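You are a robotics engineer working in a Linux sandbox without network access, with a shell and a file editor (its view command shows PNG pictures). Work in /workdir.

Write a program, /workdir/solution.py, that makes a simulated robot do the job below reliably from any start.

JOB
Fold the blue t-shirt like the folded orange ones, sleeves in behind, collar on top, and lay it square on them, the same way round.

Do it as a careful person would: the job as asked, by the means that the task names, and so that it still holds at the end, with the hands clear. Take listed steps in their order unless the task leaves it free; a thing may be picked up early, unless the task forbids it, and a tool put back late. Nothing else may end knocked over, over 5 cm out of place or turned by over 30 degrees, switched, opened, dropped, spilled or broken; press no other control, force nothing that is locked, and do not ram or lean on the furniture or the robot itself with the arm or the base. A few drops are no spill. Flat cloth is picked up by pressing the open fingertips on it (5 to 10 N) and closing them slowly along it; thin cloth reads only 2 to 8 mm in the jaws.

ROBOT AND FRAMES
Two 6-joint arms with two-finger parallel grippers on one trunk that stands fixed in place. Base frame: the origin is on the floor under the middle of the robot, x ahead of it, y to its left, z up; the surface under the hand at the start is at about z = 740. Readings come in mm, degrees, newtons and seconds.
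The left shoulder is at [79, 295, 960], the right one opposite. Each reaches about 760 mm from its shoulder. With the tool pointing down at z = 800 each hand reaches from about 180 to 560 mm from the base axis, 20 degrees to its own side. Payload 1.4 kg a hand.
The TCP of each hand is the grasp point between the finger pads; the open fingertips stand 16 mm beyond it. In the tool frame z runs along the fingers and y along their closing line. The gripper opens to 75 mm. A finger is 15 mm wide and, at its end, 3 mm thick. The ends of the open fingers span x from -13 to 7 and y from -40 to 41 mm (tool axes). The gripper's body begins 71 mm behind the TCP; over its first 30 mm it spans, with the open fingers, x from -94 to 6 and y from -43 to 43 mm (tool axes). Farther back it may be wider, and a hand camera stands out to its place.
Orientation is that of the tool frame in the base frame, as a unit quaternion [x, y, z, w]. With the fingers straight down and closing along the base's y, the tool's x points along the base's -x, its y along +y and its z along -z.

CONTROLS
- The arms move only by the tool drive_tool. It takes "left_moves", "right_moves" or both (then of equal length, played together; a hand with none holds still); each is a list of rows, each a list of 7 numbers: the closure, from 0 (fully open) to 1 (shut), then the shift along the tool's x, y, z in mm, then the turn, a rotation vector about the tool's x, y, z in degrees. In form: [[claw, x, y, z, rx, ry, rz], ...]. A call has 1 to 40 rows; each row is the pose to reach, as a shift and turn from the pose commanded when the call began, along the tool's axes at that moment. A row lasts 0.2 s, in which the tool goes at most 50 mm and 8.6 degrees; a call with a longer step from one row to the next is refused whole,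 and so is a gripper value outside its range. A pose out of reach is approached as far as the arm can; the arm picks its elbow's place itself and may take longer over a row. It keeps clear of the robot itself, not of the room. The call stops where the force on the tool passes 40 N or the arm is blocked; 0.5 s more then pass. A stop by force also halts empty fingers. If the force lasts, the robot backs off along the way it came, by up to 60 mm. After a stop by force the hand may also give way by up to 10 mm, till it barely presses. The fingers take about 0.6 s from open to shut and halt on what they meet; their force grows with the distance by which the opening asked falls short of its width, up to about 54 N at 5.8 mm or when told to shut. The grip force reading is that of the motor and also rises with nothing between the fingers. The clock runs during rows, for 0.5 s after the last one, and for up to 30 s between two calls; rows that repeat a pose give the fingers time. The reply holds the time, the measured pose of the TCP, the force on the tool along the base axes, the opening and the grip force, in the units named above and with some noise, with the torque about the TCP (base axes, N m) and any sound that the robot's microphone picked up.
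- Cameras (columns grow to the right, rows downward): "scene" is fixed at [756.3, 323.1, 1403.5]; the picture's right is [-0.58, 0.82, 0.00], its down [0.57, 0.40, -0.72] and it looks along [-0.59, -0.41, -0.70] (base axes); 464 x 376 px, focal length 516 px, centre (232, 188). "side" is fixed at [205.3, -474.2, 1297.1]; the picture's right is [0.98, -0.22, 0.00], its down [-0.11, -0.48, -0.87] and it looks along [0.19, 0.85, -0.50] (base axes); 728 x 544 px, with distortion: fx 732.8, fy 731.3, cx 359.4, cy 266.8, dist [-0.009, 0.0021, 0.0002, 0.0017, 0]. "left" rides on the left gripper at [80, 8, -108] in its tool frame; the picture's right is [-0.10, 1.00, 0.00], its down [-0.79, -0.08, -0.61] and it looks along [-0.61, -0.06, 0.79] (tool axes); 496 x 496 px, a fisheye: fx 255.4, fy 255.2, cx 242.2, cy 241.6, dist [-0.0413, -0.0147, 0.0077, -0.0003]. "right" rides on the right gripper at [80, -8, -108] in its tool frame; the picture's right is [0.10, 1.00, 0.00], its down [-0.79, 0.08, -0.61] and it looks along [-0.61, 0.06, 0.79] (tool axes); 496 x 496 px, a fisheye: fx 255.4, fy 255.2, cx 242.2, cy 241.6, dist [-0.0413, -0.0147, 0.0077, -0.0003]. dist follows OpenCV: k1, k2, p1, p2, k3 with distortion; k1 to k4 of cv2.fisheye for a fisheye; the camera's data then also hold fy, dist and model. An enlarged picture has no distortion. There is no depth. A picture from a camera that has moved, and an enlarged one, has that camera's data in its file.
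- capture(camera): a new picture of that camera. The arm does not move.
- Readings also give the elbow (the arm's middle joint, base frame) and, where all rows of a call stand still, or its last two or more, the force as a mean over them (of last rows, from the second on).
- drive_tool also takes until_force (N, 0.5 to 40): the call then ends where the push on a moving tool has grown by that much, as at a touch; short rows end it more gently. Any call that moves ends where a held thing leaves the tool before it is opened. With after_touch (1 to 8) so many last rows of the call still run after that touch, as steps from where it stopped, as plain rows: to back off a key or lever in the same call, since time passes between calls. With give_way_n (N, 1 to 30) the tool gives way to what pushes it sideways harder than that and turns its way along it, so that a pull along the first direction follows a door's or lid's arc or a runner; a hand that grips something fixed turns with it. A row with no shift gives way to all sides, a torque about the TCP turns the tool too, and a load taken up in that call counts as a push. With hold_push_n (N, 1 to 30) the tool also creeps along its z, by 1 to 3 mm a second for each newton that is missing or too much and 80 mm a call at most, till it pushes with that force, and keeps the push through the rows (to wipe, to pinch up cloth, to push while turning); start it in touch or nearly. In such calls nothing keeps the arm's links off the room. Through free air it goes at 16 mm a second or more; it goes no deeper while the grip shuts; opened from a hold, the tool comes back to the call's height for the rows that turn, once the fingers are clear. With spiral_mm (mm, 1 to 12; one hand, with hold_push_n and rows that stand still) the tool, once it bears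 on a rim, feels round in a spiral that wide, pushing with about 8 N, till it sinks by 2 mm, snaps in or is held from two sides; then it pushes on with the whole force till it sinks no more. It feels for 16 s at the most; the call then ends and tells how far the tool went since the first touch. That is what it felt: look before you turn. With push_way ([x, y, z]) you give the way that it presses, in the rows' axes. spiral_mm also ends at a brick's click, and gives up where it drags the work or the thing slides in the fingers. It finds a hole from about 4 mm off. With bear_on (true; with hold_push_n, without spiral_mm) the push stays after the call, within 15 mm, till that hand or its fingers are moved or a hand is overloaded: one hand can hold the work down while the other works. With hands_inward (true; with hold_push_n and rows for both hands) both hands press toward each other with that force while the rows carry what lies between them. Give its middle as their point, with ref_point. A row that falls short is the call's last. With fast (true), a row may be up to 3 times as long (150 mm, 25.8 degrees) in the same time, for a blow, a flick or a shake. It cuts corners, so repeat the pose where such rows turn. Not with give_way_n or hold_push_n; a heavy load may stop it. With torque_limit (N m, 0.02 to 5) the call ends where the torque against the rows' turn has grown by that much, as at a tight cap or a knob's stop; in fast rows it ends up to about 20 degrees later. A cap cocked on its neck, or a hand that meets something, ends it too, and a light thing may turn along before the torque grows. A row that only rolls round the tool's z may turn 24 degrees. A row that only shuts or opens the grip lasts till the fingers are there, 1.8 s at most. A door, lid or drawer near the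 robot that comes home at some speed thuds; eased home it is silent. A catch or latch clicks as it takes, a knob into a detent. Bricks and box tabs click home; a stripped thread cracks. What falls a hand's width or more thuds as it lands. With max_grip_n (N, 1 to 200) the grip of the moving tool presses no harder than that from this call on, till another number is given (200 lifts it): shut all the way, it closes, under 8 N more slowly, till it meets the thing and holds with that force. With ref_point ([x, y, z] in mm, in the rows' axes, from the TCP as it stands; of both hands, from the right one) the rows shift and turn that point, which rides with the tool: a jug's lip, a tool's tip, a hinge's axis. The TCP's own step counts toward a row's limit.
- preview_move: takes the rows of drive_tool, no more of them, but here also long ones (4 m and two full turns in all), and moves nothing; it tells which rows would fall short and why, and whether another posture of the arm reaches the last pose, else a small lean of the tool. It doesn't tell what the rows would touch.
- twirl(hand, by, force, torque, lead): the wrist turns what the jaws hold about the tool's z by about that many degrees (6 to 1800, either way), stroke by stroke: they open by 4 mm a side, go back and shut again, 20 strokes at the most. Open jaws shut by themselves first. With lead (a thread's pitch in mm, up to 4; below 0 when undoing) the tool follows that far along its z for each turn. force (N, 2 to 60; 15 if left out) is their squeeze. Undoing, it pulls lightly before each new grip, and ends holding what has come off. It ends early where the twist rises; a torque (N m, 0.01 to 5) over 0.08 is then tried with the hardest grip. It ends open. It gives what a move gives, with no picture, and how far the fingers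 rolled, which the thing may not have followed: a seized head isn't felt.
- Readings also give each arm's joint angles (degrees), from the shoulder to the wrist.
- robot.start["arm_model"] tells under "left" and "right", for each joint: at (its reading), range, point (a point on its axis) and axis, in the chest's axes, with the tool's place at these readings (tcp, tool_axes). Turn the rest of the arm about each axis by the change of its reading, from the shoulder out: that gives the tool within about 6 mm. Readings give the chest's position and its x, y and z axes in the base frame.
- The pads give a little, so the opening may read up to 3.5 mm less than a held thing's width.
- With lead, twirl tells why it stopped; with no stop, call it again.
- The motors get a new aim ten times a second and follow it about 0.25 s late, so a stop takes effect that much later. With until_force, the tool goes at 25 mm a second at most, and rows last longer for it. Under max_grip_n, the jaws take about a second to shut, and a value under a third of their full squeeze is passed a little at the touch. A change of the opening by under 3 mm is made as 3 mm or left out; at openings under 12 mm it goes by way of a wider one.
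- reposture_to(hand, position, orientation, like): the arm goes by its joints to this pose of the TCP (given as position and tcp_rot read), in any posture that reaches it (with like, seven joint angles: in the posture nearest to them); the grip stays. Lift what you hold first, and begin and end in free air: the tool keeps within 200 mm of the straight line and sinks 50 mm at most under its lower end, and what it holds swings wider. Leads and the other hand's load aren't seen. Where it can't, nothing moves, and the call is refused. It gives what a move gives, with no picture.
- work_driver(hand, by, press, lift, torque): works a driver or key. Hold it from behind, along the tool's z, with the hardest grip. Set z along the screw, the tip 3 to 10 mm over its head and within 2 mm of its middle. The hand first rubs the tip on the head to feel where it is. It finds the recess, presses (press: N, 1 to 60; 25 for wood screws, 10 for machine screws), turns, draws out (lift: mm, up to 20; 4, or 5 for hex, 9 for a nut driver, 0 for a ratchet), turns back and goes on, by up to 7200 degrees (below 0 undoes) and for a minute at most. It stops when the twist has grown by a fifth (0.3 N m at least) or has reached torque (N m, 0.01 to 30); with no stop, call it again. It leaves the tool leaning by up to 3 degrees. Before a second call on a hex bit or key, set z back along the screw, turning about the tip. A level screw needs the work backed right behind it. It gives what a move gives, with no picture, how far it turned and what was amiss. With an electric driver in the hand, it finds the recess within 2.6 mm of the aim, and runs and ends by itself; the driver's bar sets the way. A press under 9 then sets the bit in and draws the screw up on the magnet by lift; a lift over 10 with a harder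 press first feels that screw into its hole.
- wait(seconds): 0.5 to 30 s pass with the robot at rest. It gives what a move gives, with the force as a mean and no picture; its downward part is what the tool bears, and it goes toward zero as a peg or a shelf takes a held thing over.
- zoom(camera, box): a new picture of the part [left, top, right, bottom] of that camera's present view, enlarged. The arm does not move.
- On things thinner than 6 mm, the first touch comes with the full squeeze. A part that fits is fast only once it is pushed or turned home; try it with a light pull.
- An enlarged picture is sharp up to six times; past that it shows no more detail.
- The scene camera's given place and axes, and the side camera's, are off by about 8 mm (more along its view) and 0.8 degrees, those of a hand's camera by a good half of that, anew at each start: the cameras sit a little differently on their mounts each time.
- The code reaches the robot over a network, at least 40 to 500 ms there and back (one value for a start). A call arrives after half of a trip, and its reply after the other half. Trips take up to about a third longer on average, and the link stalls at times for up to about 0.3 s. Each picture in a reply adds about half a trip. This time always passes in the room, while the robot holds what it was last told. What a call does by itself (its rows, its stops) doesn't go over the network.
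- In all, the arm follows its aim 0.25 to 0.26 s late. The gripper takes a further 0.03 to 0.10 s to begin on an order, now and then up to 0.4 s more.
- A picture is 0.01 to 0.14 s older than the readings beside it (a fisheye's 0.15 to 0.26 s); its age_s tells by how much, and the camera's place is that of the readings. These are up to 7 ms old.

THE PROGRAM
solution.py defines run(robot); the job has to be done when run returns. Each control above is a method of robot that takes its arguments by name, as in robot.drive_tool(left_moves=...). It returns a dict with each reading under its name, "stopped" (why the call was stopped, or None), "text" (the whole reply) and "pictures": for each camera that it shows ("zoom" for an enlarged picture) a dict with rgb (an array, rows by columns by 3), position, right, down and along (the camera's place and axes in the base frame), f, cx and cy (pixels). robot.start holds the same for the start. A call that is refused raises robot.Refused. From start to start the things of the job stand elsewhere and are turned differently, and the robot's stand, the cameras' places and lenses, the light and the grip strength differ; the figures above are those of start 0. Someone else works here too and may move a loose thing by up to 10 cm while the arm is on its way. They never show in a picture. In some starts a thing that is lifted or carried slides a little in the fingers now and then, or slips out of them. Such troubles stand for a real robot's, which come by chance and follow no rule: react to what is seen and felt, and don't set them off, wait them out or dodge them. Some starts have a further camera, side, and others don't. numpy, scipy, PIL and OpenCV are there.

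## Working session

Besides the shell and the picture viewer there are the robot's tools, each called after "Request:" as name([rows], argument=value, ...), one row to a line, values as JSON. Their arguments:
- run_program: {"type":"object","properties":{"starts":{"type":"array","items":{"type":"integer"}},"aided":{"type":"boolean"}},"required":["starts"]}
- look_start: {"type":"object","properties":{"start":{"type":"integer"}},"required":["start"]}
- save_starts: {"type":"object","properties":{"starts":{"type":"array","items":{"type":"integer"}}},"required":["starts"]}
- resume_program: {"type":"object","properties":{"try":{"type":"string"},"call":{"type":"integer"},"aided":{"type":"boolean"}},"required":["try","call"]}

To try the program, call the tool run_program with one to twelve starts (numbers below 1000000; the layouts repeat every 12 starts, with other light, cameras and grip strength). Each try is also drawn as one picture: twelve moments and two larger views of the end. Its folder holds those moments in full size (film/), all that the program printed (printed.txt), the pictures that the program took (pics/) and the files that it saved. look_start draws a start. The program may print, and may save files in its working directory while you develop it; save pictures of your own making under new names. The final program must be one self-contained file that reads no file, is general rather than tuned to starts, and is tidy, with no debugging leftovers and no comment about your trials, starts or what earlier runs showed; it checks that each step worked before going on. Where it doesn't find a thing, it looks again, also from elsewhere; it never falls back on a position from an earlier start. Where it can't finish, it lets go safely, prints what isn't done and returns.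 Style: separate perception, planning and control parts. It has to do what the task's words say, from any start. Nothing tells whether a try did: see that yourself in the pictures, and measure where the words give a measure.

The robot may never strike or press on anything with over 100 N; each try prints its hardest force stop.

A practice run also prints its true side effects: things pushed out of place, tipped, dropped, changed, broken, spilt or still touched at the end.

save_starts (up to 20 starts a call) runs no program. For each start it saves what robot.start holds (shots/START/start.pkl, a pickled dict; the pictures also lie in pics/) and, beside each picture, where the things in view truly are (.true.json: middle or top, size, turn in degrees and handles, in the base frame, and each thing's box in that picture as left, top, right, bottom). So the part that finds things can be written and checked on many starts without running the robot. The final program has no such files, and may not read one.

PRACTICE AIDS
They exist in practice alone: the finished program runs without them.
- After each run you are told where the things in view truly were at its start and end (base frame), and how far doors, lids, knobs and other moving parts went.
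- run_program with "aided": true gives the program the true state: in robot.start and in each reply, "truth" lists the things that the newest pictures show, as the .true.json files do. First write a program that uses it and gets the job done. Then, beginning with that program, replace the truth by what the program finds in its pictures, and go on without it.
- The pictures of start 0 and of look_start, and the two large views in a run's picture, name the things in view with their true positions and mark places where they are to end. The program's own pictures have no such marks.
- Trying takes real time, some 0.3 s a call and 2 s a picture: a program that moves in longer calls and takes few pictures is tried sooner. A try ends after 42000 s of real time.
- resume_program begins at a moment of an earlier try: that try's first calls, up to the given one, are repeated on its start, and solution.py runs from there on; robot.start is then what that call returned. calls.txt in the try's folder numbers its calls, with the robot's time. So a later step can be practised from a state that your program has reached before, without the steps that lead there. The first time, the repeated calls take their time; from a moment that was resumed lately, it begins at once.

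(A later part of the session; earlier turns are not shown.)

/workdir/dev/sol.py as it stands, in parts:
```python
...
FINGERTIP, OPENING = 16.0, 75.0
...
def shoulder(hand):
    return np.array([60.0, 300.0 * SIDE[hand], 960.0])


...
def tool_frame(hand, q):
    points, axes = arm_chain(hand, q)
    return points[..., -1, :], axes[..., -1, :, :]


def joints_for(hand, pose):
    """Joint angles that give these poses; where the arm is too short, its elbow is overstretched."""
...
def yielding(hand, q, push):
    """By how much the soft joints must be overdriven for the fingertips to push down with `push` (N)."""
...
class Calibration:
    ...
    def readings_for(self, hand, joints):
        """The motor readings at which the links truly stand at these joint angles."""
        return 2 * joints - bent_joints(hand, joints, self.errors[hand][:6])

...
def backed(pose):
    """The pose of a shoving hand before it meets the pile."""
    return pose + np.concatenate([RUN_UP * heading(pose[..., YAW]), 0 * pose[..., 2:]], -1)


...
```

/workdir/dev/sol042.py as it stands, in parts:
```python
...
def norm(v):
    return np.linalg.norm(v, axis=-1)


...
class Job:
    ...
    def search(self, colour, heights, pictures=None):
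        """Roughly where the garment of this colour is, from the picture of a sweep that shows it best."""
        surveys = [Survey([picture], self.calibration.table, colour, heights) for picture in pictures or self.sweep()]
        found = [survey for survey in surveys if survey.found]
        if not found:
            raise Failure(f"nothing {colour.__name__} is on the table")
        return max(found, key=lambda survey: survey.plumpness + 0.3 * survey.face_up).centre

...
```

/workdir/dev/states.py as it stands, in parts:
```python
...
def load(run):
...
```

```bash
cd /workdir; grep -n -B7 -A1 "passed its limit" runs/042_start136/log.txt | grep -v ">> \(truth\|SET\|PRINT\)" | cut -c1-330 | head -40; cat src/e_legs.py | sed -n '/^def add_probe/,$p'
```

```text
733-#711 capture right real=1
734-#712 zoom right real=1
735->> LOOK 45_stack_orange area 48812 print 7000 cut False centre [295, -363] {'corners': [[522.0, -157.0, 750.0], [721.0, -65.0, 749.0], [598.0, 127.0, 751.0], [431.0, -5.0, 764.0]], 'top_z': 777.0, 'lies_open': 0.3}
737->> pile c[295, -365] a38.9 L249 W221 slip [6, -4]
738->> shove Pusher(hand='right', width=75.0, tilt=-14, lean=0, cost=0.0) from c[295, -365] a38.9 L249 W221 to c[380, -280] a38.9 L249 W221 goal c[380, -280] a38.9 L249 W221 [215, -475, 740, -141, -14, 0] [309, -382, 740, -141, -14, 0]
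739-#714 drive_tool t=1064.3 real=3/8644 rows=16 {'fast': True} L [275, 364, 1124] F[0, -1, -2] w39.8 R [196, -519, 762] F[-5, 2, 19] w75.0 
740:#716 drive_tool t=1066.8 real=2/8646 rows=23 {'fast': False} L [277, 364, 1126] F[-1, -1, 0] w39.8 R [212, -510, 764] F[0, -1, 0] w75.0 stopped in row 10 (right hand): the force on the tool passed its limit at 46 N (the readings are from after the stop); the commanded pose is now the measured one
741:    TEXT stops so far: 1, the hardest at 46 N | stopped in row 10 (right hand): the force on the tool passed its limit at 46 N (the readings are from after the stop); the commanded pose is now the measured one
744-  File "/workdir/dev/sol.py", line 2259, in play
745-    self._drive(moves, bool(fast), aims, rows[len(moves[0]) - 1])
746-    ~~~~~~~~~~~^^^^^^^^^^^^^^^^^^^^^^^^^^^^^^^^^^^^^^^^^^^^^^^^^^
747-  File "/workdir/dev/sol.py", line 2271, in _drive
748-    raise Stopped(self.reply["stopped"] or "a hand fell short")
749:sol.Stopped: stopped in row 10 (right hand): the force on the tool passed its limit at 46 N (the readings are from after the stop); the commanded pose is now the measured one
750-
--
775-#734 zoom right real=1
776->> LOOK 48_stack_orange area 48862 print 7043 cut False centre [296, -363] {'corners': [[522.0, -157.0, 750.0], [721.0, -65.0, 749.0], [598.0, 127.0, 751.0], [431.0, -5.0, 764.0]], 'top_z': 777.0, 'lies_open': 0.3}
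778->> pile c[295, -364] a38.3 L249 W222 slip [6, -8]
779->> shove Pusher(hand='right', width=75.0, tilt=-14, lean=0, cost=0.0) from c[295, -364] a38.3 L249 W222 to c[381, -280] a38.3 L249 W222 goal c[381, -280] a38.3 L249 W222 [214, -473, 740, -142, -14, 0] [308, -381, 740, -142, -14, 0]
780-#736 drive_tool t=1111.4 real=3/8717 rows=16 {'fast': True} L [275, 362, 1125] F[-1, -1, -2] w74.8 R [202, -505, 762] F[-5, 3, 20] w74.6 
781-    TEXT stops so far: 1, the hardest at 46 N
782:#738 drive_tool t=1114.2 real=2/8719 rows=23 {'fast': False} L [276, 362, 1128] F[0, 0, 1] w74.8 R [224, -493, 764] F[4, 2, -5] w74.9 stopped in row 11 (right hand): the force on the tool passed its limit at 70 N (the readings are from after the stop); the commanded pose is now the measured one
783:    TEXT stops so far: 2, the hardest at 70 N | stopped in row 11 (right hand): the force on the tool passed its limit at 70 N (the readings are from after the stop); the commanded pose is now the measured one
786-  File "/workdir/dev/sol.py", line 2259, in play
787-    self._drive(moves, bool(fast), aims, rows[len(moves[0]) - 1])
788-    ~~~~~~~~~~~^^^^^^^^^^^^^^^^^^^^^^^^^^^^^^^^^^^^^^^^^^^^^^^^^^
789-  File "/workdir/dev/sol.py", line 2271, in _drive
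790-    raise Stopped(self.reply["stopped"] or "a hand fell short")
791:sol.Stopped: stopped in row 11 (right hand): the force on the tool passed its limit at 70 N (the readings are from after the stop); the commanded pose is now the measured one
792-
--
838-#768 zoom right real=1
839->> LOOK 53_stack_orange area 50243 print 7337 cut False centre [316, -350] {'corners': [[522.0, -157.0, 750.0], [721.0, -65.0, 749.0], [598.0, 127.0, 751.0], [431.0, -5.0, 764.0]], 'top_z': 777.0, 'lies_open': 0.3}
841->> pile c[315, -351] a39.4 L257 W221 slip [12, -6]
842->> shove Pusher(hand='right', width=75.0, tilt=-14, lean=0, cost=0.0) from c[315, -351] a39.4 L257 W221 to c[420, -265] a39.4 L257 W221 goal c[420, -265] a39.4 L257 W221 [225, -454, 740, -141, -14, 0] [338, -361, 740, -141, -14, 0]
843-#770 drive_tool t=1200.5 real=3/8853 rows=16 {'fast': True} L [276, 362, 1126] F[0, -1, 0] w74.8 R [215, -486, 762] F[-5, 2, 20] w74.3 
844-    TEXT stops so far: 2, the hardest at 70 N
845:#772 drive_tool t=1202.8 real=1/8855 rows=23 {'fast': True} L [277, 362, 1128] F[0, 0, 1] w74.8 R [241, -471, 764] F[4, 4, -4] w75.0 stopped in row 9 (right hand): the force on the tool passed its limit at 54 N (the readings are from after the stop); the commanded pose is now the measured one
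846:    TEXT stops so far: 3, the hardest at 70 N | stopped in row 9 (right hand): the force on the tool passed its limit at 54 N (the readings are from after the stop); the commanded pose is now the measured one
def add_probe(route, hand, pose, width):
    """One hand comes down at the pose and presses there, while the other keeps out of the way."""
    route.jaws([hand], width)
    route.swing({hand: route.space.settle(hand, pose[:2], 130, pose[YAW]), OTHER[hand]: parked(OTHER[hand])}, QUICK)
    add_touch(route, {hand: pose}, width, 45.0)


def add_shove(route, hand, poses):
    """The fingers skim the table, push the pile's lowest shirt through the poses and draw back."""
    route.move({hand: backed(poses[0])}, CREEP, exact=True)
    for pose in poses:
        route.move({hand: pose}, 70.0, exact=True)
    route.pause(2)
    last = backed(poses[-1]) + [0, 0, 0, 0, 6, 0]
    route.move({hand: lifted(last, 10)}, GENTLE)
    route.move({hand: route.space.settle(hand, last[:2], 130, last[YAW])}, BRISK)


def add_drag(route, hand, poses):
    """The open fingers press lightly on the pile's top and take it along through the poses."""
    add_probe(route, hand, poses[0], OPENING)
    route.jaws([hand], OPENING, DRAG_FORCE)
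    route.pause(2)
    for pose in poses:
        route.move({hand: pose}, 70.0)
    route.pause(2)
    route.jaws([hand], OPENING)
    route.shift([hand], [0, 0, 50], BRISK)
    route.move({hand: withdrawn(hand, route.end(hand), 60)}, BRISK)


def add_tow(route, hand, stops):
    """Draw the pinched edge through `stops`, each a place, a height and the way in which the edge then leads."""
    yaw = route.end(hand)[YAW] - stops[0][2]
    for place, height, way in stops[1:]:
        route.move({hand: route.space.settle(hand, place, height, natural_yaw(hand, place, yaw + way, 105))}, 140.0)
    add_release(route, [hand], heading(stops[-1][2]))


def add_release(route, hands, away, stroke=STROKE, width=40.0):
    """Open so that the inner finger stays put, and stroke the held edge down with it."""
    for opening, slide in ((0.0, width / 4), (width / 2, width / 4), (width, 0.0)):
        route.jaws(hands, opening)
        route.shift(hands, np.r_[slide * away, 0])
    route.shift(hands, np.r_[stroke * away, 0], 2 * CREEP)
    route.shift(hands, [0, 0, 30], BRISK)
    route.move({hand: withdrawn(hand, route.end(hand), 60) for hand in hands}, 1.5 * BRISK)


def add_plain_lay(route, lay):
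    """Both hands lay down what hangs from them, turned as suits their arms."""
    span = replace(lay.span, gap=route.gap, limit=0.0)
    add_carry(route, span.moved(0.6 * lay.travel), 470, BRISK)
    add_lay(route, span, lay.travel - 30, 420, 13)


def add_lowering(route, hand, span):
    """One hand, alone with the hanging shirt, draws it down along the span so that each hand can reach one end."""
    route.jaws([OTHER[hand]], OPENING)
    route.move({OTHER[hand]: parked(OTHER[hand])}, QUICK)
    far, near = span.place(OTHER[hand], 70), span.place(hand, 70)
    for place, height, speed in ((route.end(hand)[:2], 400, BRISK), (far, 470, BRISK), (far, 400, BRISK),
                                 (near + 40 * unit(far - near), 60, BRISK), (near, 25, GENTLE)):
        out = place - shoulder(hand)[:2]
        place = shoulder(hand)[:2] + unit(out) * np.clip(norm(out), 280, 590)
        route.move({hand: route.space.settle(hand, place, height, natural_yaw(hand, place, route.end(hand)[YAW], 30))}, speed)
    route.jaws([hand], OPENING)
    route.pause(2)
    route.move({hand: withdrawn(hand, route.end(hand), 100)}, BRISK)
```

```bash
cd /workdir; cat src/d_plan.py
```

```text
# ======================================================================================
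# Planning: where the arms can be, and routes for both of them
# ======================================================================================

SHELF_LOW, SHELF_HIGH = np.array([-200.0, -437.0, 600.0]), np.array([163.0, 437.0, 862.0])
MAST, MAST_RADIUS, UPPER_ARM_RADIUS = np.array([-40.0, 0.0]), 27.0, 48.0
# Balls that wrap an arm: the link that carries each, its place from that link's end, and its radius.
BALLS = np.array([[1, 0, 0, 0, 51], [1, 0, 0, -100, 48], [2, -200, 0, -8, 34], [2, -155, -10, -3, 32], [2, -101, -5, 4, 27],
                  [2, -51, -11, -1, 27], [2, 12, -10, -3, 42], [3, 2, 3, -7, 38], [3, 64, 5, -1, 42],
                  [4, -10, 42, -76, 20], [4, -10, -51, -68, 16], [4, -88, 35, -84, 12], [4, -88, -52, -78, 12],
                  [4, -40, 0, -121, 30], [4, 33, 0, -123, 12], [4, 83, 8, -130, 18],
                  [4, -2, 35, -15, 12], [4, -7, -34, -18, 14]], float)
ABOVE_FINGERS = slice(0, -2)
BERTH = BALLS[:, 4] + np.r_[27, 6, 8, 15, 8, 4, 3, np.zeros(8), 6, 0, 0]  # some need more room from the other arm
PINCH_FORCE, FIRM_FORCE, DRAG_FORCE = 7.0, 9.5, 3.5


class Unreachable(Failure):
    """The arms cannot go where a plan wants them."""


def arm_balls(hand, q):
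    points, axes = arm_chain(hand, q)
    links, places = BALLS[:, 0].astype(int), BALLS[:, 1:4] * [1, SIDE[hand], 1]
    return points[..., links, :] + (axes[..., links, :, :] @ places[..., None])[..., 0]


def body_gap(hand, balls):
    """How far an arm keeps from the shelf that carries it, from the mast and from its own upper arm."""
    shelf = norm(np.maximum(np.maximum(SHELF_LOW - balls, balls - SHELF_HIGH), 0))
    gaps = np.minimum(shelf, norm(balls[..., :2] - MAST) - MAST_RADIUS)
    out, way = balls - shoulder(hand), balls[..., :1, :] - shoulder(hand)
    share = np.clip((out * way).sum(-1) / (way * way).sum(-1), -0.4, 1)
    own = np.where(BALLS[:, 0] > 2, norm(out - share[..., None] * way) - UPPER_ARM_RADIUS, np.inf)
    return (np.minimum(gaps, own) - BALLS[:, 4]).min(-1)


def arms_gap(left, right):
    squares = ((left ** 2).sum(-1)[..., :, None] + (right ** 2).sum(-1)[..., None, :]
               - 2 * left @ np.swapaxes(right, -1, -2))
    return (np.sqrt(np.maximum(squares, 0)) - BERTH[:, None] - BERTH).min((-1, -2))


def lean_share(height):
    """How much of a slope may go into leaning: none for a pinch, little near the table."""
    return np.clip(height / 120, 0.3, 1.0) if height else 0.0


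def sloping(hand, points, yaws, slopes, share):
    """Poses whose fingers slope away from the shoulder."""
    off = np.radians(outward(hand, points) - yaws)
    tilts = slopes * (np.cos(off) if share else 1.0)
    return np.stack(np.broadcast_arrays(*np.moveaxis(points, -1, 0), yaws, tilts, share * slopes * np.sin(off)), -1)


@dataclass
class Stance:
    """Poses of a hand at one place, with what each costs and the balls round the arm as it touches and as it presses."""
    poses: np.ndarray
    costs: np.ndarray
    balls: np.ndarray


class Space:
    """Tells how much room the arms have: in their joints, from the robot, the table and the pile."""

    def __init__(self, calibration, pile=None):
        self.calibration, self.pile = calibration, pile
        self.caution = 0.0  # added to the room between the arms, after the robot has found it too little

    def room(self, hand, poses, push=0.0):
        """Margins of one arm, scaled so that 0 is just enough and 5 is ample, and the balls round it."""
        joints = joints_for(hand, poses)
        readings = joints - self.calibration.errors[hand][:6]
        if push:
            joints = readings = readings + yielding(hand, joints, push)
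        balls = arm_balls(hand, (joints + readings) / 2)
        below = balls[..., 2] - TABLE_Z + 8 * push
        if self.pile:
            below = np.minimum(below, np.maximum(below - PILE_HEIGHT, self.pile.outside(balls)))
        gaps = [(body_gap(hand, arm_balls(hand, readings)) - 4) / 2,
                ((below - BALLS[:, 4])[..., ABOVE_FINGERS].min(-1) - 4) / 2]
        return np.concatenate([joint_margins(readings) - 2, np.stack(gaps, -1)], -1), balls

    def margins(self, poses):
        """All margins for poses of both hands, which stand side by side in the last axis but one."""
        (left, left_balls), (right, right_balls) = (self.room(hand, poses[..., i, :]) for i, hand in enumerate(HANDS))
        return np.concatenate([left, right, (arms_gap(left_balls, right_balls)[..., None] - 6) / 4], -1)

    def ground(self, place):
        return PILE_HEIGHT if self.pile and self.pile.outside(place) < 5 else 0.0

    def settle(self, hand, place, height, yaw):
        """The pose at this place and yaw that slopes just enough to leave the arm room."""
        slopes = np.arange(0.0, 86.0, 5.0)
        poses = sloping(hand, at_height(place, height), natural_yaw(hand, place, yaw), slopes, lean_share(height))
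        return poses[np.argmax(np.minimum(self.room(hand, poses)[0].min(-1), 9) - slopes / 30)]

    def settle_both(self, places, height, yaws, wished_tilts):
        """Likewise for two hands so near that they could meet. A change of tilt wrings the cloth, and worse if the
        fingers turn away from the other hand; a lean only bends it."""
        tilts, leans = (a.ravel() for a in np.meshgrid(np.arange(-50.0, 81, 5), lean_share(height) * np.arange(-70.0, 71, 7)))
        stances = []
        for hand, place, other, yaw, wish in zip(HANDS, places, places[::-1], yaws, wished_tilts):
            poses = np.stack(np.broadcast_arrays(*at_height(place, height), yaw, tilts, leans), -1)
            margins, balls = self.room(hand, poses)
            inward = (tilts - wish) * np.sign(heading(yaw) @ (other - place))
            costs = (np.maximum(inward / 30, -inward / 15) ** 2 + (leans / 70) ** 2
                     + (np.maximum(7 - margins.min(-1), 0) / 3) ** 2 + np.maximum(2 - margins.min(-1), 0) ** 2)
            best = np.argsort(costs)[:130]
            stances.append(Stance(poses[best], costs[best], balls[best]))
        left, right = stances
        costs = left.costs[:, None] + right.costs + (np.maximum(36 - arms_gap(left.balls[:, None], right.balls), 0) / 14) ** 2
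        i, j = np.unravel_index(costs.argmin(), costs.shape)
        return {"left": left.poses[i], "right": right.poses[j]}

    def stance(self, hand, place, closing, play, wish=None, slide=(0.0, 0.0), tilt=0.0):
        """The ways to pinch at `place`, closing within `play` of `closing`; those near the yaw `wish` and `tilt` cost less."""
        turns = np.arange(-play, play + 1, 10.0 if play > 15 else 5.0)
        senses, turns, tilts = (a.ravel() for a in np.meshgrid([-90, 90], turns, np.arange(-15 if tilt else 0, 46, 5.0)))
        ground = self.ground(place)
        poses = sloping(hand, at_height(place, ground), natural_yaw(hand, place, closing + senses + turns), 0, 0)
        poses[:, TILT] = tilts
        (free, balls), (pressed, pressed_balls) = self.room(hand, poses), self.room(hand, poses, PINCH_FORCE)
        fingertips = place + np.multiply.outer([0.5, -0.5], OPENING * heading(poses[:, YAW] + 90))
        least = np.minimum(np.minimum(free, pressed).min(-1), -self.calibration.table.outside(fingertips).max(0) / 2)
        if any(slide):
            least = np.minimum(least, self.room(hand, poses - np.r_[slide, 0, 0, 0, 0])[0].min(-1))
        if self.pile and not ground:
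            least = np.minimum(least, (self.pile.outside(balls[:, -2:]).min(-1) - 14) / 2)
        costs = abs(tilts - tilt) / 45 + (turns / (play + 10)) ** 2 + np.maximum(6 - least, 0) / 4
        if wish is not None:
            costs += np.clip(abs(wrap(poses[:, YAW] - wish)) - play, 0, 70) / 40
        good = np.nonzero(least > 1.5)[0]
        good = good[np.argsort(costs[good])[:140]]
        return Stance(poses[good], costs[good], np.stack([balls[good], pressed_balls[good]], 1))

    def together(self, places, closings, play, wishes=(None, None), slide=(0.0, 0.0), tilts=(0.0, 0.0)):
        """The cost and the poses of the best way for both hands to pinch at once; no poses if there is none."""
        left, right = (self.stance(*asked, play, wish, slide, tilt)
                       for *asked, wish, tilt in zip(HANDS, places, closings, wishes, tilts))
        gaps = arms_gap(left.balls[:, None], right.balls).min(-1)
        costs = np.where(gaps > 13 + self.caution, left.costs[:, None] + right.costs + np.maximum(25 - gaps, 0) / 12, np.inf)
        if not np.isfinite(costs).any():
            return np.inf, None
        i, j = np.unravel_index(costs.argmin(), costs.shape)
        return costs[i, j], {"left": left.poses[i], "right": right.poses[j]}


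class Reach:
    """A table of the room that an arm has, by place and direction, in the best of some poses."""

    GRID, STEP = Grid((-210, -1020), (840, 1050), 30.0), 15.0

    def __init__(self, space, hand, poses_for, push=0.0):
        ways = np.arange(0.0, 360.0 + self.STEP, self.STEP)
        near = abs(norm(self.GRID.points - shoulder(hand)[:2]) - 480) < 350
        self.table = np.full((*self.GRID.shape, len(ways)), -30.0)
        for poses in poses_for(self.GRID.points[near][:, None], ways):
            self.table[near] = np.maximum(self.table[near], space.room(hand, poses, push)[0].min(-1))

    def cost(self, places, *ways):
        """Nothing where the arm has ample room in one of these directions, and much where it has none."""
        cells = np.moveaxis(self.GRID.to_cells(np.atleast_2d(places)), -1, 0)[::-1]
        margin = np.max([ndimage.map_coordinates(self.table, np.broadcast_arrays(*cells, way % 360 / self.STEP),
                                                 order=1, mode="nearest") for way in ways], 0)
        return np.maximum(6 - margin, 0) / 5 + 1.5 * np.clip(2.5 - margin, 0, 12)


@functools.lru_cache(None)
def holding_reach(calibration, hand, height):
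    """The reach, by yaw, of a hand that holds cloth at this height or pinches it on the table."""
    def poses_for(places, yaws):
        for slope in (0.0, 15.0, 30.0, 45.0, 60.0) if height < 100 else (40.0, 60.0, 80.0):
            yield sloping(hand, at_height(places, height), yaws, slope, lean_share(height))

    return Reach(Space(calibration), hand, poses_for, 0.0 if height else PINCH_FORCE)


ROW_SECONDS = 0.2
TURN_SPEED, LADEN_TURN_SPEED = 100.0, 60.0  # degrees per second; the soft wrists trail in quick turns
CLOSE_GAP = 170.0  # hands nearer to each other than this would wring cloth out of the jaws in quick turns


def lifted(pose, by):
    return pose + [0, 0, by, 0, 0, 0]


def placed(pose, place, height):
    return np.r_[at_height(place, height), pose[3:]]


@dataclass
class Row:
    """Both hands' poses, openings and downward pushes at the end of one row of the drive."""
    poses: np.ndarray
    widths: np.ndarray
    pushes: np.ndarray


class Route:
    """A path of both hands, put together leg by leg; `rows` bends it to where the arms can be."""

    def __init__(self, space, start):
        self.space = space
        self.wish, self.slack, self.legs = [start.poses], [np.zeros((2, 6))], []
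        self.widths, self.pushes = start.widths.copy(), np.zeros(2)

    def end(self, hand):
        return self.wish[-1][HANDS.index(hand)]

    @property
    def gap(self):
        return norm(self.end("left")[:3] - self.end("right")[:3])

    def jaws(self, hands, width, push=0.0):
        """The opening and the push for the legs that follow."""
        for hand in hands:
            self.widths[HANDS.index(hand)], self.pushes[HANDS.index(hand)] = width, push

    def move(self, goals, speed=300.0, exact=False):
        """Straight to `goals`, in one row at least; the turn of the tools may give unless `exact`."""
        start = self.wish[-1]
        goal = np.array([goals.get(hand, self.end(hand)) for hand in HANDS])
        count = int(max(norm(goal[:, :3] - start[:, :3]).max() / 40, abs(goal - start)[:, 3:].max() / 12)) + 1
        for poses in np.linspace(start, goal, count + 1)[1:]:
            self.wish.append(poses)
            self.slack.append(np.array([self._slack(pose, width, push > 0 or (exact and hand in goals))
                                        for hand, pose, width, push in zip(HANDS, poses, self.widths, self.pushes)]))
        self.legs.append((len(self.wish) - 1 - count, len(self.wish), speed, self.widths.copy(), self.pushes.copy()))

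    def swing(self, goals, speed):
        """To `goals` in arcs round the shoulders."""
        halfway = {hand: (self.end(hand) + goal) / 2 for hand, goal in goals.items()}
        for hand, goal in goals.items():
            outs = np.array([self.end(hand)[:2], goal[:2]]) - shoulder(hand)[:2]
            halfway[hand][:2] = shoulder(hand)[:2] + norm(outs).mean() * unit(unit(outs).sum(0))
        self.move(halfway, speed)
        self.move(goals, speed)

    def shift(self, hands, by, speed=300.0, exact=False):
        self.move({hand: self.end(hand) + np.r_[by, 0, 0, 0] for hand in hands}, speed, exact)

    def pause(self, rows):
        for _ in range(rows):
            self.legs.append((len(self.wish) - 1, len(self.wish), 1.0, self.widths.copy(), self.pushes.copy()))

    @staticmethod
    def _slack(pose, width, exact):
        """How far a pose may stray: a hand that holds cloth keeps its place, a low one its level."""
        if exact:
            return np.zeros(6)
        aloft = np.clip((pose[2] - TABLE_Z - 20) / 120, 0, 1)
        shift = 30.0 * max(aloft - 0.6, 0) / 0.4 if width > 0 else 0.0
        return np.array([shift, shift, shift / 2, 6 + 9 * aloft, 8 + 14 * aloft, 0.5 + 20 * aloft])

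    def _bend(self):
        """The poses nearest to the wished ones that leave the arms room, changing smoothly."""
        wish, slack = np.array(self.wish), np.array(self.slack)
        count = len(wish)
        steps = sparse.kron(sparse.diags([1.0, -1.0], [0, 1], (count - 1, count)), sparse.eye(12))
        steps = steps @ sparse.diags((slack / [8, 8, 8, 5, 5, 5]).ravel())
        keep = sparse.eye(12 * count) + steps.T @ steps
        probes = np.r_[np.zeros((1, 12)), 0.01 * np.eye(12)].reshape(13, 1, 2, 6)
        x, best = np.zeros_like(wish), (-np.inf, wish)
        for attempt in range(24):
            margins = self.space.margins(wish + slack * (x + probes))
            least = margins[0][slack.any((1, 2))].min(initial=9.0)
            best = max(best, (least, wish + slack * x), key=lambda found: found[0])
            if least > 3.5 or (attempt > 9 and best[0] > 1.5):
                break
            wants = 1.5 * np.logaddexp(0, 5 - margins)
            slopes = np.moveaxis(wants[1:] - wants[0], 0, -1) / 0.01
            blocks = np.swapaxes(slopes, 1, 2) @ slopes
            curvature = keep + sparse.bsr_matrix((blocks, np.arange(count), np.arange(count + 1)))
            step = spsolve(curvature.tocsc(), keep @ x.ravel() + (slopes * wants[0][..., None]).sum(1).ravel())
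            x -= np.clip(step.reshape(x.shape), -0.8, 0.8) * (1.0 if attempt < 6 else 0.5)
        return best

    def possible(self):
        return self._bend()[0] > 0.5

    def rows(self):
        least, poses = self._bend()
        if least < -1.5:
            raise Unreachable("the arms have no room for this move")
        rows = []
        for first, end, speed, widths, pushes in self.legs:
            leg = poses[first:end]
            steps = np.diff(leg, axis=0)
            turn_speed = TURN_SPEED if widths.any() or norm(leg[0, 0, :3] - leg[0, 1, :3]) > CLOSE_GAP else LADEN_TURN_SPEED
            seconds = np.maximum(norm(steps[..., :3]) / speed, norm(steps[..., 3:]) / turn_speed).max(-1, initial=1e-6)
            clock = np.r_[0.0, np.cumsum(seconds)]
            for moment in np.linspace(0, clock[-1], int(clock[-1] / ROW_SECONDS) + 2)[1:]:
                pose = [np.interp(moment, clock, track) for track in leg.reshape(-1, 12).T]
                rows.append(Row(np.reshape(pose, (2, 6)), widths, pushes))
        return rows
```

```bash
cd /workdir; ls runs/042_start136/film runs/042_start136/pics | head -30; ls runs/042_start136/pics | tail -5; sed -n 700,722p runs/042_start136/log.txt | cut -c1-250; grep -n "table" runs/042_start136/log.txt | head -3 | cut -c1-300
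```

```text
runs/042_start136/film:
00_0s.png
01_51s.png
02_100s.png
03_136s.png
04_211s.png
05_297s.png
06_414s.png
07_580s.png
08_804s.png
09_950s.png
10_1118s.png
11_1343s.png

runs/042_start136/pics:
000_left.json
000_left.png
000_right.json
000_right.png
000_scene.json
000_scene.png
000_side.json
000_side.png
003_left.json
003_left.png
004_right.json
004_right.png
007_left.json
007_left.png
008_right.json
882_zoom.png
885_right.json
885_right.png
886_zoom.json
886_zoom.png
#686 capture right real=1
#687 zoom left real=1
#688 zoom right real=1
>> LOOK 41_stack_blue area 50868 print 6406 cut False centre [565, -31] {'corners': [[522.0, -157.0, 750.0], [721.0, -65.0, 749.0], [598.0, 127.0, 751.0], [431.0, -5.0, 764.0]], 'top_z': 777.0, 'lies_open': 0.3}
>> box c[562, -32] a27.3 L234 W218 ragged 15 -20
>> frame c[568, -28] a27.3 L250 W218
>> packet_flaw 0.74 w [192, 212, 222, 229, 216] bounds [[-128, -112], [122, 116]] out 9 fill 0.89 print [-52, 0] crease 6
#690 drive_tool t=1004.1 real=1/8553 rows=8 {'fast': True} L [253, 180, 1126] F[-1, 0, -2] w39.8 R [114, -541, 1061] F[0, 0, 0] w40.5 
#691 capture right real=1
#692 zoom right real=1
>> LOOK 42_stack_orange area 50012 print 6862 cut False centre [116, -587] {'corners': [[522.0, -157.0, 750.0], [721.0, -65.0, 749.0], [598.0, 127.0, 751.0], [431.0, -5.0, 764.0]], 'top_z': 777.0, 'lies_open': 0.3}
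>> truth [('blue t-s', [571, -34, 754], None, None), ('folded o', [132, -580, 771], -158.0, 0), ('folded o', [138, -574, 750], -161.0, 0)]
>> pile c[114, -587] a-67.2 L256 W223 slip [0, 0]
>> shove Pusher(hand='right', width=75.0, tilt=-14, lean=0, cost=0.0) from c[114, -587] a-67.2 L256 W223 to c[401, -306] a11.9 L256 W223 goal c[401, -306] a11.9 L256 W223 [2, -626, 740, -157, -14, 0] [424, -411, 740, -76, -14, 0]
#694 drive_tool t=1010.5 real=2/8561 rows=12 {'fast': True} L [280, 361, 1126] F[0, 0, 0] w39.8 R [-34, -666, 768] F[-1, 0, 14] w74.9 
#696 drive_tool t=1019.2 real=12/8573 rows=40 {'fast': False} L [279, 362, 1127] F[-1, -1, -2] w39.8 R [397, -520, 760] F[-4, 1, 3] w75.0 
#698 drive_tool t=1022.9 real=5/8578 rows=15 {'fast': False} L [279, 362, 1127] F[0, -1, -2] w39.8 R [457, -444, 886] F[-4, 0, -4] w75.0 
>> STEP stack call 698 t 1022.9
#700 drive_tool t=1025.2 real=1/8579 rows=8 {'fast': True} L [254, 184, 1126] F[1, -2, 5] w39.8 R [266, -177, 1125] F[-1, -1, -3] w75.0 
#701 capture left real=1
#702 capture right real=1
#703 zoom left real=1
#704 zoom right real=0
```

View /workdir/runs/042_start136/film.png

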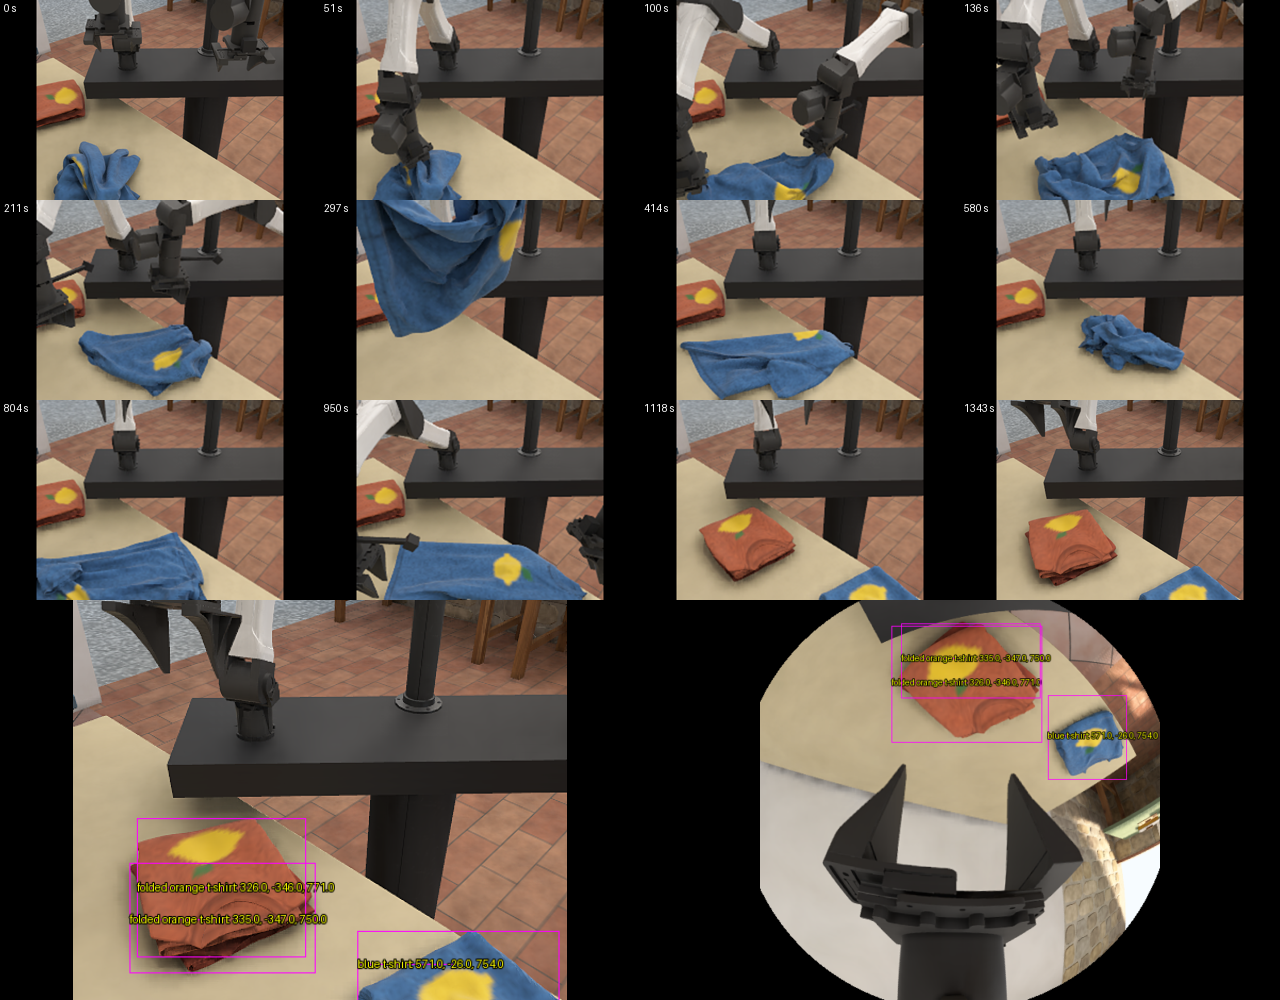

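```bash
cd /workdir; cat > dev/shoves.py <<'E'
"all shoves of some runs: planned and measured result"
import sys,re,glob,numpy as np
num=lambda s:np.array([float(x) for x in re.findall(r'-?\d+\.?\d*',s)])
for run in sys.argv[1:]:
  for d in sorted(glob.glob(f'/workdir/runs/{run}*')):
    cur=None
    for l in open(d+'/log.txt'):
        if l.startswith('>> shove'):
            if cur: print(cur)
            m=re.match(r">> shove (\w+)\(hand='(\w+)', (.*?)\) from (.*?) to (.*?) goal (.*?W\d+) (\[.*?\]) (\[.*?\])",l)
            a,b,p,q=num(m[4]),num(m[5]),num(m[7]),num(m[8]);sh=np.array([79,295 if m[2]=='left' else -295])
            way=p[3]+180 if m[1]=='Pusher' and not p[5] else np.degrees(np.arctan2(*(q-p)[1::-1]))
            cur=f'{d[14:].replace("start","")} {m[1][0]}{m[2][0]} t{p[4]:.0f} l{p[5]:.0f} side{(way-a[2]+180)%360-180:.0f} r{np.linalg.norm(p[:2]-sh):.0f}-{np.linalg.norm(q[:2]-sh):.0f} {a[:3].round().astype(int).tolist()}->{b[:3].round().astype(int).tolist()}';got=False
        elif cur and 'passed its limit' in l and l.startswith('#'): cur+=' STOP'+re.search(r'row (\d+)',l)[1]+':'+re.search(r'limit at (\d+)',l)[1]
        elif cur and not got and (l.startswith('>> pile c') or l.startswith('>> frame') and 'restore' in step): cur+=f' err {(num(l)[:3]-b[:3]).round().astype(int).tolist()}';got=True
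        elif l.startswith('>> STEP'): step=l
    if cur: print(cur)
E
python3 dev/shoves.py 042
```

```text
042_120 Pr t-12 l10 side83 r493-492 [534, -317, -2]->[526, -228, 11] err [0, -3, 0]
042_120 Pr t-14 l0 side-90 r454-455 [527, -231, 11]->[539, -320, 3] err [7, -5, -2]
042_121 Pr t-14 l0 side90 r406-346 [428, -377, 9]->[418, -213, 9] err [-3, -16, 6]
042_121 Pr t-14 l0 side-90 r371-354 [413, -230, 15]->[428, -380, 8] err [5, 15, -1]
042_122 Pr t-8 l0 side90 r461-459 [485, -413, -16]->[479, -162, 19] err [-3, -2, 4]
042_122 Pr t-14 l0 side-90 r458-452 [476, -164, 23]->[473, -415, -12] err [13, 6, -2]
042_125 Dr t45 l0 side-96 r629-619 [590, 72, 31]->[631, -14, 31] err [-33, 72, 1]
042_125 Dr t45 l0 side-96 r628-621 [598, 58, 32]->[637, -23, 32] err [-24, 58, 4]
042_125 Dr t45 l0 side-102 r628-624 [613, 35, 36]->[661, -75, 36] err [-21, 44, -2]
042_125 Dr t45 l0 side-96 r620-635 [640, -31, 34]->[682, -110, 34] err [-7, -4, 12]
042_125 Pr t-12 l-22 side-84 r563-619 [675, -114, 45]->[757, -180, 45] err [-35, 37, -91]
042_125 Dr t55 l0 side173 r664-636 [722, -143, -46]->[672, -59, -37]
042_125 Dl t55 l0 side108 r682-677 [672, -59, -37]->[701, 26, -37] err [-29, -132, 81]
042_125 Pr t-12 l-22 side-87 r557-606 [672, -106, 44]->[755, -170, 49] err [-14, 0, -5]
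042_126 Pr t-12 l22 side83 r526-515 [529, -461, -14]->[542, -363, -1] err [-6, -4, 4]
042_126 Pr t-12 l22 side77 r508-499 [536, -367, 3]->[530, -270, 16] err [-3, -5, 3]
042_126 Pr t-14 l0 side-90 r441-481 [527, -275, 20]->[528, -468, -7] err [15, -3, 2]
042_127 Pr t-14 l0 side90 r408-379 [421, -413, -11]->[425, -190, 9] err [2, -14, 2]
042_127 Pr t-14 l0 side-90 r396-384 [425, -204, 11]->[431, -413, -8] err [12, 6, 1]
042_128 Pr t-12 l22 side-5 r397-478 [105, -693, -31]->[210, -712, -2] STOP7:45 err [-106, 16, -30]
042_128 Pr t-12 l10 side2 r425-480 [104, -696, -32]->[201, -697, -5] STOP12:40 err [-66, 16, -23]
042_128 Pr t-12 l22 side-2 r407-495 [135, -681, -28]->[253, -675, 10] STOP8:62
042_131 Pr t-14 l0 side90 r489-523 [553, -272, -22]->[512, -7, 3] err [23, -6, 0]
042_131 Pl t-12 l-33 side-95 r532-590 [536, -12, 3]->[504, -119, -12] err [8, 24, -10]
042_131 Pl t-12 l-10 side-88 r532-568 [508, -104, -23]->[487, -207, -13] err [11, 24, 4]
042_131 Pr t-12 l-10 side-5 r361-450 [496, -193, -11]->[568, -247, -27] err [-8, 14, -3]
042_136 Pr t-14 l0 side90 r340-364 [114, -587, -67]->[401, -306, 12] err [-106, -59, 27]
042_136 Pr t-14 l0 side0 r226-246 [295, -365, 39]->[380, -280, 39] STOP10:46 err [-85, -84, -1]
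042_136 Pr t-14 l0 side-0 r223-245 [295, -364, 38]->[381, -280, 38] STOP11:70 err [-84, -83, 1]
042_136 Dr t15 l0 side1 r250-334 [297, -363, 39]->[357, -307, 36] err [-42, -44, 4]
042_136 Pr t-14 l0 side-0 r216-267 [315, -351, 39]->[420, -265, 39] STOP9:54 err [-106, -86, 0]
042_136 Pr t-14 l0 side-0 r215-267 [314, -351, 39]->[419, -266, 39] STOP9:49 err [-103, -86, 0]
042_136 Pr t-14 l0 side0 r217-269 [316, -352, 40]->[420, -266, 40] STOP7:49
042_136 Pr t-14 l0 side-90 r349-516 [420, -266, 40]->[276, -760, -36] err [24, 409, 59]
042_137 Dr t45 l0 side-96 r642-633 [607, 71, 31]->[645, -10, 31] err [-37, 78, 0]
042_137 Dr t45 l0 side-96 r642-632 [608, 68, 30]->[646, -14, 30] err [-33, 68, 2]
042_137 Dr t45 l0 side-96 r646-633 [613, 54, 32]->[651, -22, 32] err [-34, 72, -1]
042_137 Dr t45 l0 side-96 r647-633 [617, 50, 31]->[653, -27, 31] err [-34, 78, 0]
042_137 Dr t45 l0 side-96 r650-636 [619, 51, 31]->[655, -26, 31] err [-30, 65, -1]
042_137 Dr t45 l0 side-96 r648-635 [625, 39, 30]->[674, -70, 30] err [-47, 107, 0]
042_137 Dr t45 l0 side-99 r634-625 [627, 37, 30]->[670, -76, 36] err [-42, 107, -6]
042_137 Dr t45 l0 side-96 r638-637 [628, 31, 30]->[673, -72, 30] err [-39, 86, 0]
042_137 Dr t45 l0 side-96 r635-637 [634, 14, 30]->[677, -82, 30] err [-18, 38, 1]
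042_137 Dr t45 l0 side-96 r632-642 [659, -44, 31]->[690, -112, 31] err [1, 4, 2]
042_137 Pr t-12 l-22 side-87 r572-599 [691, -108, 32]->[760, -165, 45] err [7, 3, -1]
042_140 Pr t-12 l10 side-3 r406-468 [106, -688, -31]->[198, -698, -5] err [-1, 12, 4]
042_140 Pr t-12 l10 side2 r466-500 [197, -686, -1]->[299, -627, 37] err [-11, 14, 4]
042_140 Pr t-14 l0 side-0 r433-383 [288, -613, 40]->[460, -387, 53] err [12, -9, 6]
042_140 Pr t-12 l10 side25 r389-349 [472, -396, 59]->[525, -290, 32] err [4, -14, -2]
042_140 Pr t-14 l0 side-90 r453-529 [530, -307, 29]->[512, -618, 0] err [44, -1, 0]
```

```bash
cd /workdir; for s in 128 140; do grep -A3 ">> shove" runs/042_start$s/log.txt | grep -E "^#[0-9]+ drive|>> shove" | sed -E 's/L \[[^]]*\] F\[[^]]*\] w[0-9.]+//; s/real=[0-9\/]+//; s/goal.*W[0-9]+//; s/\(the readings.*//; s/Pusher.hand=.right., //' | cut -c1-220; echo; done; grep -A3 ">> shove" runs/042_start131/log.txt | grep -E "^#[0-9]+ drive|>> shove" | tail -3 | cut -c1-250; sed -n '/^def add_touch/,/^def add_pinch/p' src/e_legs.py; cat src/g_control.py; grep -n "^RUN_UP\|^CREEP\|^def backed" -A3 src/*.py
```

```text
>> shove width=0, tilt=-12, lean=22, cost=1.5) from c[105, -693] a-31.3 L246 W226 to c[210, -712] a-1.7 L246 W226  [-37, -675, 740, -209, -12, 22] [94, -773, 740, -178, -12, 22]
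#386 drive_tool t=589.6  rows=17 {'fast': True}  R [-63, -649, 756] F[0, 4, 17] w0.0 
#388 drive_tool t=591.6  rows=23 {'fast': False}  R [-48, -666, 760] F[-1, 0, 2] w0.0 stopped in row 7 (right hand): the force on the tool passed its limit at 45 N 
>> shove width=0, tilt=-12, lean=10, cost=1.0) from c[104, -696] a-31.7 L250 W229 to c[201, -697] a-5.1 L250 W229  [-53, -699, 740, -211, -12, 10] [78, -775, 740, -182, -12, 10]
#404 drive_tool t=624.9  rows=16 {'fast': True}  R [-79, -672, 759] F[-1, 1, 14] w0.0 
#406 drive_tool t=627.9  rows=23 {'fast': False}  R [-7, -740, 762] F[0, -3, -1] w0.0 stopped in row 12 (right hand): the force on the tool passed its limit at 40 N 
>> shove width=0, tilt=-12, lean=22, cost=1.5) from c[135, -681] a-27.9 L279 W221 to c[253, -675] a10.3 L279 W221  [-33, -686, 740, -208, -12, 22] [142, -786, 740, -166, -12, 22]
#422 drive_tool t=673.0  rows=17 {'fast': True}  R [-57, -660, 756] F[-1, 3, 17] w0.0 
#424 drive_tool t=675.2  rows=27 {'fast': False}  R [-29, -689, 760] F[0, 2, -1] w0.0 stopped in row 8 (right hand): the force on the tool passed its limit at 62 N 

>> shove width=0, tilt=-12, lean=10, cost=1.0) from c[106, -688] a-31.0 L243 W223 to c[198, -698] a-5.4 L243 W223  [-41, -683, 740, -210, -12, 10] [79, -763, 740, -182, -12, 10]
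#528 drive_tool t=888.7  rows=16 {'fast': True}  R [-71, -659, 758] F[-4, 1, 12] w0.0 
#530 drive_tool t=894.5  rows=23 {'fast': False}  R [48, -757, 891] F[0, 4, -3] w0.0 
>> shove width=0, tilt=-12, lean=10, cost=1.0) from c[197, -686] a-1.4 L240 W223 to c[299, -627] a36.8 L240 W223  [68, -761, 740, -181, -12, 10] [262, -760, 740, -139, -12, 10]
#544 drive_tool t=940.2  rows=14 {'fast': True}  R [32, -755, 759] F[-2, -2, 9] w0.0 
#546 drive_tool t=947.0  rows=27 {'fast': False}  R [234, -776, 885] F[4, -16, 1] w0.0 
>> shove width=75.0, tilt=-14, lean=0, cost=0.0) from c[288, -613] a40.3 L234 W224 to c[460, -387] a53.2 L234 W224  [206, -709, 740, -140, -14, 0] [409, -489, 740, -126, -14, 0]
#560 drive_tool t=992.4  rows=14 {'fast': True}  R [177, -731, 759] F[1, -10, 9] w75.0 
#562 drive_tool t=1000.6  rows=35 {'fast': False}  R [384, -512, 883] F[2, -2, -3] w75.0 
>> shove width=0, tilt=-12, lean=10, cost=1.0) from c[472, -396] a58.9 L235 W221 to c[525, -290] a31.7 L235 W221  [408, -503, 740, -121, -12, 10] [425, -342, 740, -116, -12, 10]
#574 drive_tool t=1044.3  rows=14 {'fast': True}  R [383, -532, 750] F[2, -2, 9] w0.0 
#576 drive_tool t=1050.2  rows=23 {'fast': False}  R [404, -370, 880] F[-5, 1, -3] w0.0 
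>> shove width=75.0, tilt=-14, lean=0, cost=0.0) from c[530, -307] a29.1 L235 W214 to c[512, -618] a0.4 L235 W214  [518, -183, 740, 119, -14, 0] [560, -516, 740, 89, -14, 0]
#634 drive_tool t=1146.3  rows=8 {'fast': True}  R [447, -283, 914] F[-11, -2, -2] w74.5 
#636 drive_tool t=1149.6  rows=10 {'fast': True}  R [500, -145, 762] F[8, 6, 4] w74.5 
#638 drive_tool t=1158.8  rows=40 {'fast': False}  R [562, -482, 766] F[-15, 2, 2] w74.5 

>> shove Pusher(hand='right', width=0, tilt=-12, lean=10, cost=1.0) from c[496, -193] a-10.8 L241 W210 to c[568, -247] a-27.1 L241 W210 goal c[568, -247] a-27.1 L241 W210 [384, -101, 740, 137, -12, -10] [499, -133, 740, 126, -12, -10]
#234 drive_tool t=429.4 real=2/3270 rows=16 {'fast': True} L [278, 358, 1126] F[0, 0, 0] w0.0 R [361, -86, 759] F[-6, -5, 9] w0.0 
#236 drive_tool t=434.3 real=39/3309 rows=20 {'fast': False} L [278, 358, 1122] F[1, 1, 2] w0.0 R [486, -117, 893] F[-9, -5, -2] w0.0 
def add_touch(route, poses, width, hover=100.0):
    """Down onto the cloth with open jaws, and press."""
    route.jaws(poses, width)
    route.move({hand: lifted(pose, hover) for hand, pose in poses.items()}, QUICK)
    route.move({hand: lifted(pose, 30) for hand, pose in poses.items()}, BRISK)
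    route.move(poses, CREEP, exact=True)
    for share in (0.5, 1.0):
        route.jaws(poses, width, share * PINCH_FORCE)
        route.pause(1)


def add_pinch(route, poses, width, slide=(0.0, 0.0)):


# ======================================================================================
# Control: the arms and their cameras
# ======================================================================================

MAX_ROWS, MAX_CALL_TURN, PLAIN_SHIFT, PLAIN_TURN = 40, 160.0, 49.5, 8.5
THICKEST = 30.0  # jaws that stand wider than this hold no cloth


class Stopped(Failure):
    """A move did not run to its end."""


class Arms:
    """Plays rows of true poses on the robot, and takes pictures with the hands' cameras."""

    def __init__(self, robot, calibration):
        self.robot, self.calibration = robot, calibration
        self.space = Space(calibration)
        self.reply = robot.start
        self.aims = [self._read_frame(hand) for hand in HANDS]
        self.take_bearings()

    def _read_frame(self, hand):
        return (np.array(self.reply[hand + "_position"], float),
                Rotation.from_quat(self.reply[hand + "_tcp_rot"]).as_matrix())

    def _read_joints(self, hand):
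        return np.delete(np.array(self.reply[hand + "_joint angles"], float), 2)

    def pose(self, hand):
        return self.calibration.true_pose(hand, self._read_joints(hand))

    def opening(self, hand):
        return self.reply[hand + "_grip_width"]

    def holds_cloth(self, hand):
        return 1.2 < self.opening(hand) < THICKEST

    def take_bearings(self):
        """Go on from where the hands truly are."""
        widths = np.array([min(self.opening(hand), OPENING) for hand in HANDS])
        self.row = Row(np.array([self.pose(hand) for hand in HANDS]), widths * (widths > THICKEST), np.zeros(2))

    def picture(self, hand, box=None):
        if box is None:
            data = self.robot.capture(camera=hand)["pictures"][hand]
        else:
            data = self.robot.zoom(camera=hand, box=box)["pictures"]["zoom"]
        return self.calibration.locate(Picture(hand, data, self._read_joints(hand)))

    @contextlib.contextmanager
    def route(self, rise=0.0):
        """A route from where the hands are, to be filled with legs; it is played, higher by `rise`, as the block ends."""
        route = Route(self.space, self.row)
        yield route
        self.play([replace(row, poses=lifted(row.poses, rise)) for row in route.rows()])

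    def open_jaws(self):
        self.reply = self.robot.drive_tool(left_moves=[[0.0] * 7] * 3, right_moves=[[0.0] * 7] * 3)
        self.take_bearings()

    def _aims(self, row):
        """The TCP frames to command so that the soft arms truly stand and push as the row says."""
        aims = []
        for hand, pose, push in zip(HANDS, row.poses, row.pushes):
            joints = joints_for(hand, pose)
            tip, axes = tool_frame(hand, self.calibration.readings_for(hand, joints) + yielding(hand, joints, push))
            aims.append((tip - FINGERTIP * axes[:, 2], axes))
        return aims

    def play(self, rows):
        while rows:
            moves, aims, fast = ([], []), self.aims, False
            for row in rows[:MAX_ROWS]:
                ahead = self._aims(row)
                turns = [turn_between(old[1], new[1]) for old, new in zip(self.aims, ahead)]
                if norm(np.array(turns)).max() > MAX_CALL_TURN:
                    break
                for i, (place, axes) in enumerate(ahead):
                    origin, frame = self.aims[i]
                    fast |= norm(place - aims[i][0]) > PLAIN_SHIFT or norm(turn_between(aims[i][1], axes)) > PLAIN_TURN
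                    moves[i].append(np.r_[1 - row.widths[i] / OPENING, frame.T @ (place - origin), turns[i]].tolist())
                aims = ahead
            self._drive(moves, bool(fast), aims, rows[len(moves[0]) - 1])
            rows = rows[len(moves[0]):]

    def _drive(self, moves, fast, aims, last):
        preview = self.robot.preview_move(left_moves=moves[0], right_moves=moves[1])["text"]
        if "fall short" in preview:
            raise Unreachable(preview)
        self.reply = self.robot.drive_tool(left_moves=moves[0], right_moves=moves[1], fast=fast)
        self.aims, self.row = aims, last
        if self.reply["stopped"] or "out of reach" in self.reply["text"]:
            self.aims = [self._read_frame(hand) for hand in HANDS]
            self.take_bearings()
            raise Stopped(self.reply["stopped"] or "a hand fell short")
src/e_legs.py:12:RUN_UP = 32.0  # how far from the pile a pushing hand comes down
src/e_legs.py-13-TAUT = 10.0  # by so much the soft arms are told to spread beyond the cloth between them
src/e_legs.py-14-FOLDED_LENGTH = 246.0
src/e_legs.py-15-HALF_HANG = FOLDED_LENGTH - WIDE / 2
--
src/e_legs.py:216:def backed(pose):
src/e_legs.py-217-    """The pose of a shoving hand before it meets the pile."""
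src/e_legs.py-218-    return pose + np.concatenate([RUN_UP * heading(pose[..., YAW]), 0 * pose[..., 2:]], -1)
src/e_legs.py-219-
```

```bash
cd /workdir/dev; cat > /tmp/r.py <<'E'
import sys,re,glob,pickle,numpy as np
sys.path.insert(0,'/workdir/dev')
from sol import *
import sol
num=lambda s:np.array([float(x) for x in re.findall(r'-?\d+\.?\d*',s)])
for d in sorted(glob.glob('/workdir/runs/042*')+glob.glob('/workdir/runs/040*')):
    cal=pickle.load(open(sorted(glob.glob(d+'/state*'))[0],'rb'))['calibration']
    L=open(d+'/log.txt').read().split('\n')
    for i,l in enumerate(L):
        if l.startswith('>> shove Pusher'):
            m=re.match(r">> shove (\w+)\(hand='(\w+)', (.*?)\) from (.*?) to (.*?) goal (.*?W\d+) (\[.*?\]) (\[.*?\])",l)
            h=m[2];p=backed(num(m[7]));ds=[x for x in L[i+1:i+8] if x.startswith('#') and 'drive' in x]
            g=re.search(h[0].upper()+r' (\[.*?\]) F(\[.*?\])',ds[0]);pos,F=num(g[1]),num(g[2])
            j=joints_for(h,p);tip,ax=tool_frame(h,cal.readings_for(h,j));t0=tip-FINGERTIP*ax[:,2]
            tip,ax=tool_frame(h,cal.readings_for(h,j)+yielding(h,j,7));t1=tip-FINGERTIP*ax[:,2]
            print(d[-12:],h[0],p[4:],'r',round(norm(p[:2]-shoulder(h)[:2])),'off',np.round(pos-t0),'cmd',np.round(t1-t0),'F',F,'STOP' if any('passed its' in x for x in ds[:2]) else '')
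E
python3 /tmp/r.py
```

```text
/040_start84 r [-12.  10.] r 514 off [-4.  0. -3.] cmd [-17.  -2. -30.] F [ 9. -5.  6.] 
/040_start84 r [-8.  0.] r 483 off [-3.  1. -4.] cmd [-11.   1. -26.] F [7. 6. 8.] 
/040_start85 r [-14.   0.] r 439 off [-0. -5.  1.] cmd [ -4.  -5. -24.] F [1. 0. 9.] 
/040_start85 r [-14.   0.] r 369 off [-1.  2.  3.] cmd [ -9.   3. -18.] F [ 2.  1. 10.] 
/040_start87 r [-14.   0.] r 403 off [ 1.  0. -2.] cmd [ -7.  -5. -20.] F [-8.  6. 10.] 
/040_start87 r [-14.   0.] r 438 off [-1.  4. -1.] cmd [ -7.   4. -23.] F [2. 2. 7.] 
/040_start87 r [-14.   0.] r 417 off [-0.  5. -2.] cmd [ -7.   5. -21.] F [4. 2. 8.] Traceback (most recent call last):
  File "/tmp/r.py", line 7, in <module>
    cal=pickle.load(open(sorted(glob.glob(d+'/state*'))[0],'rb'))['calibration']
                         ~~~~~~~~~~~~~~~~~~~~~~~~~~~~~~^^^
IndexError: list index out of range
```

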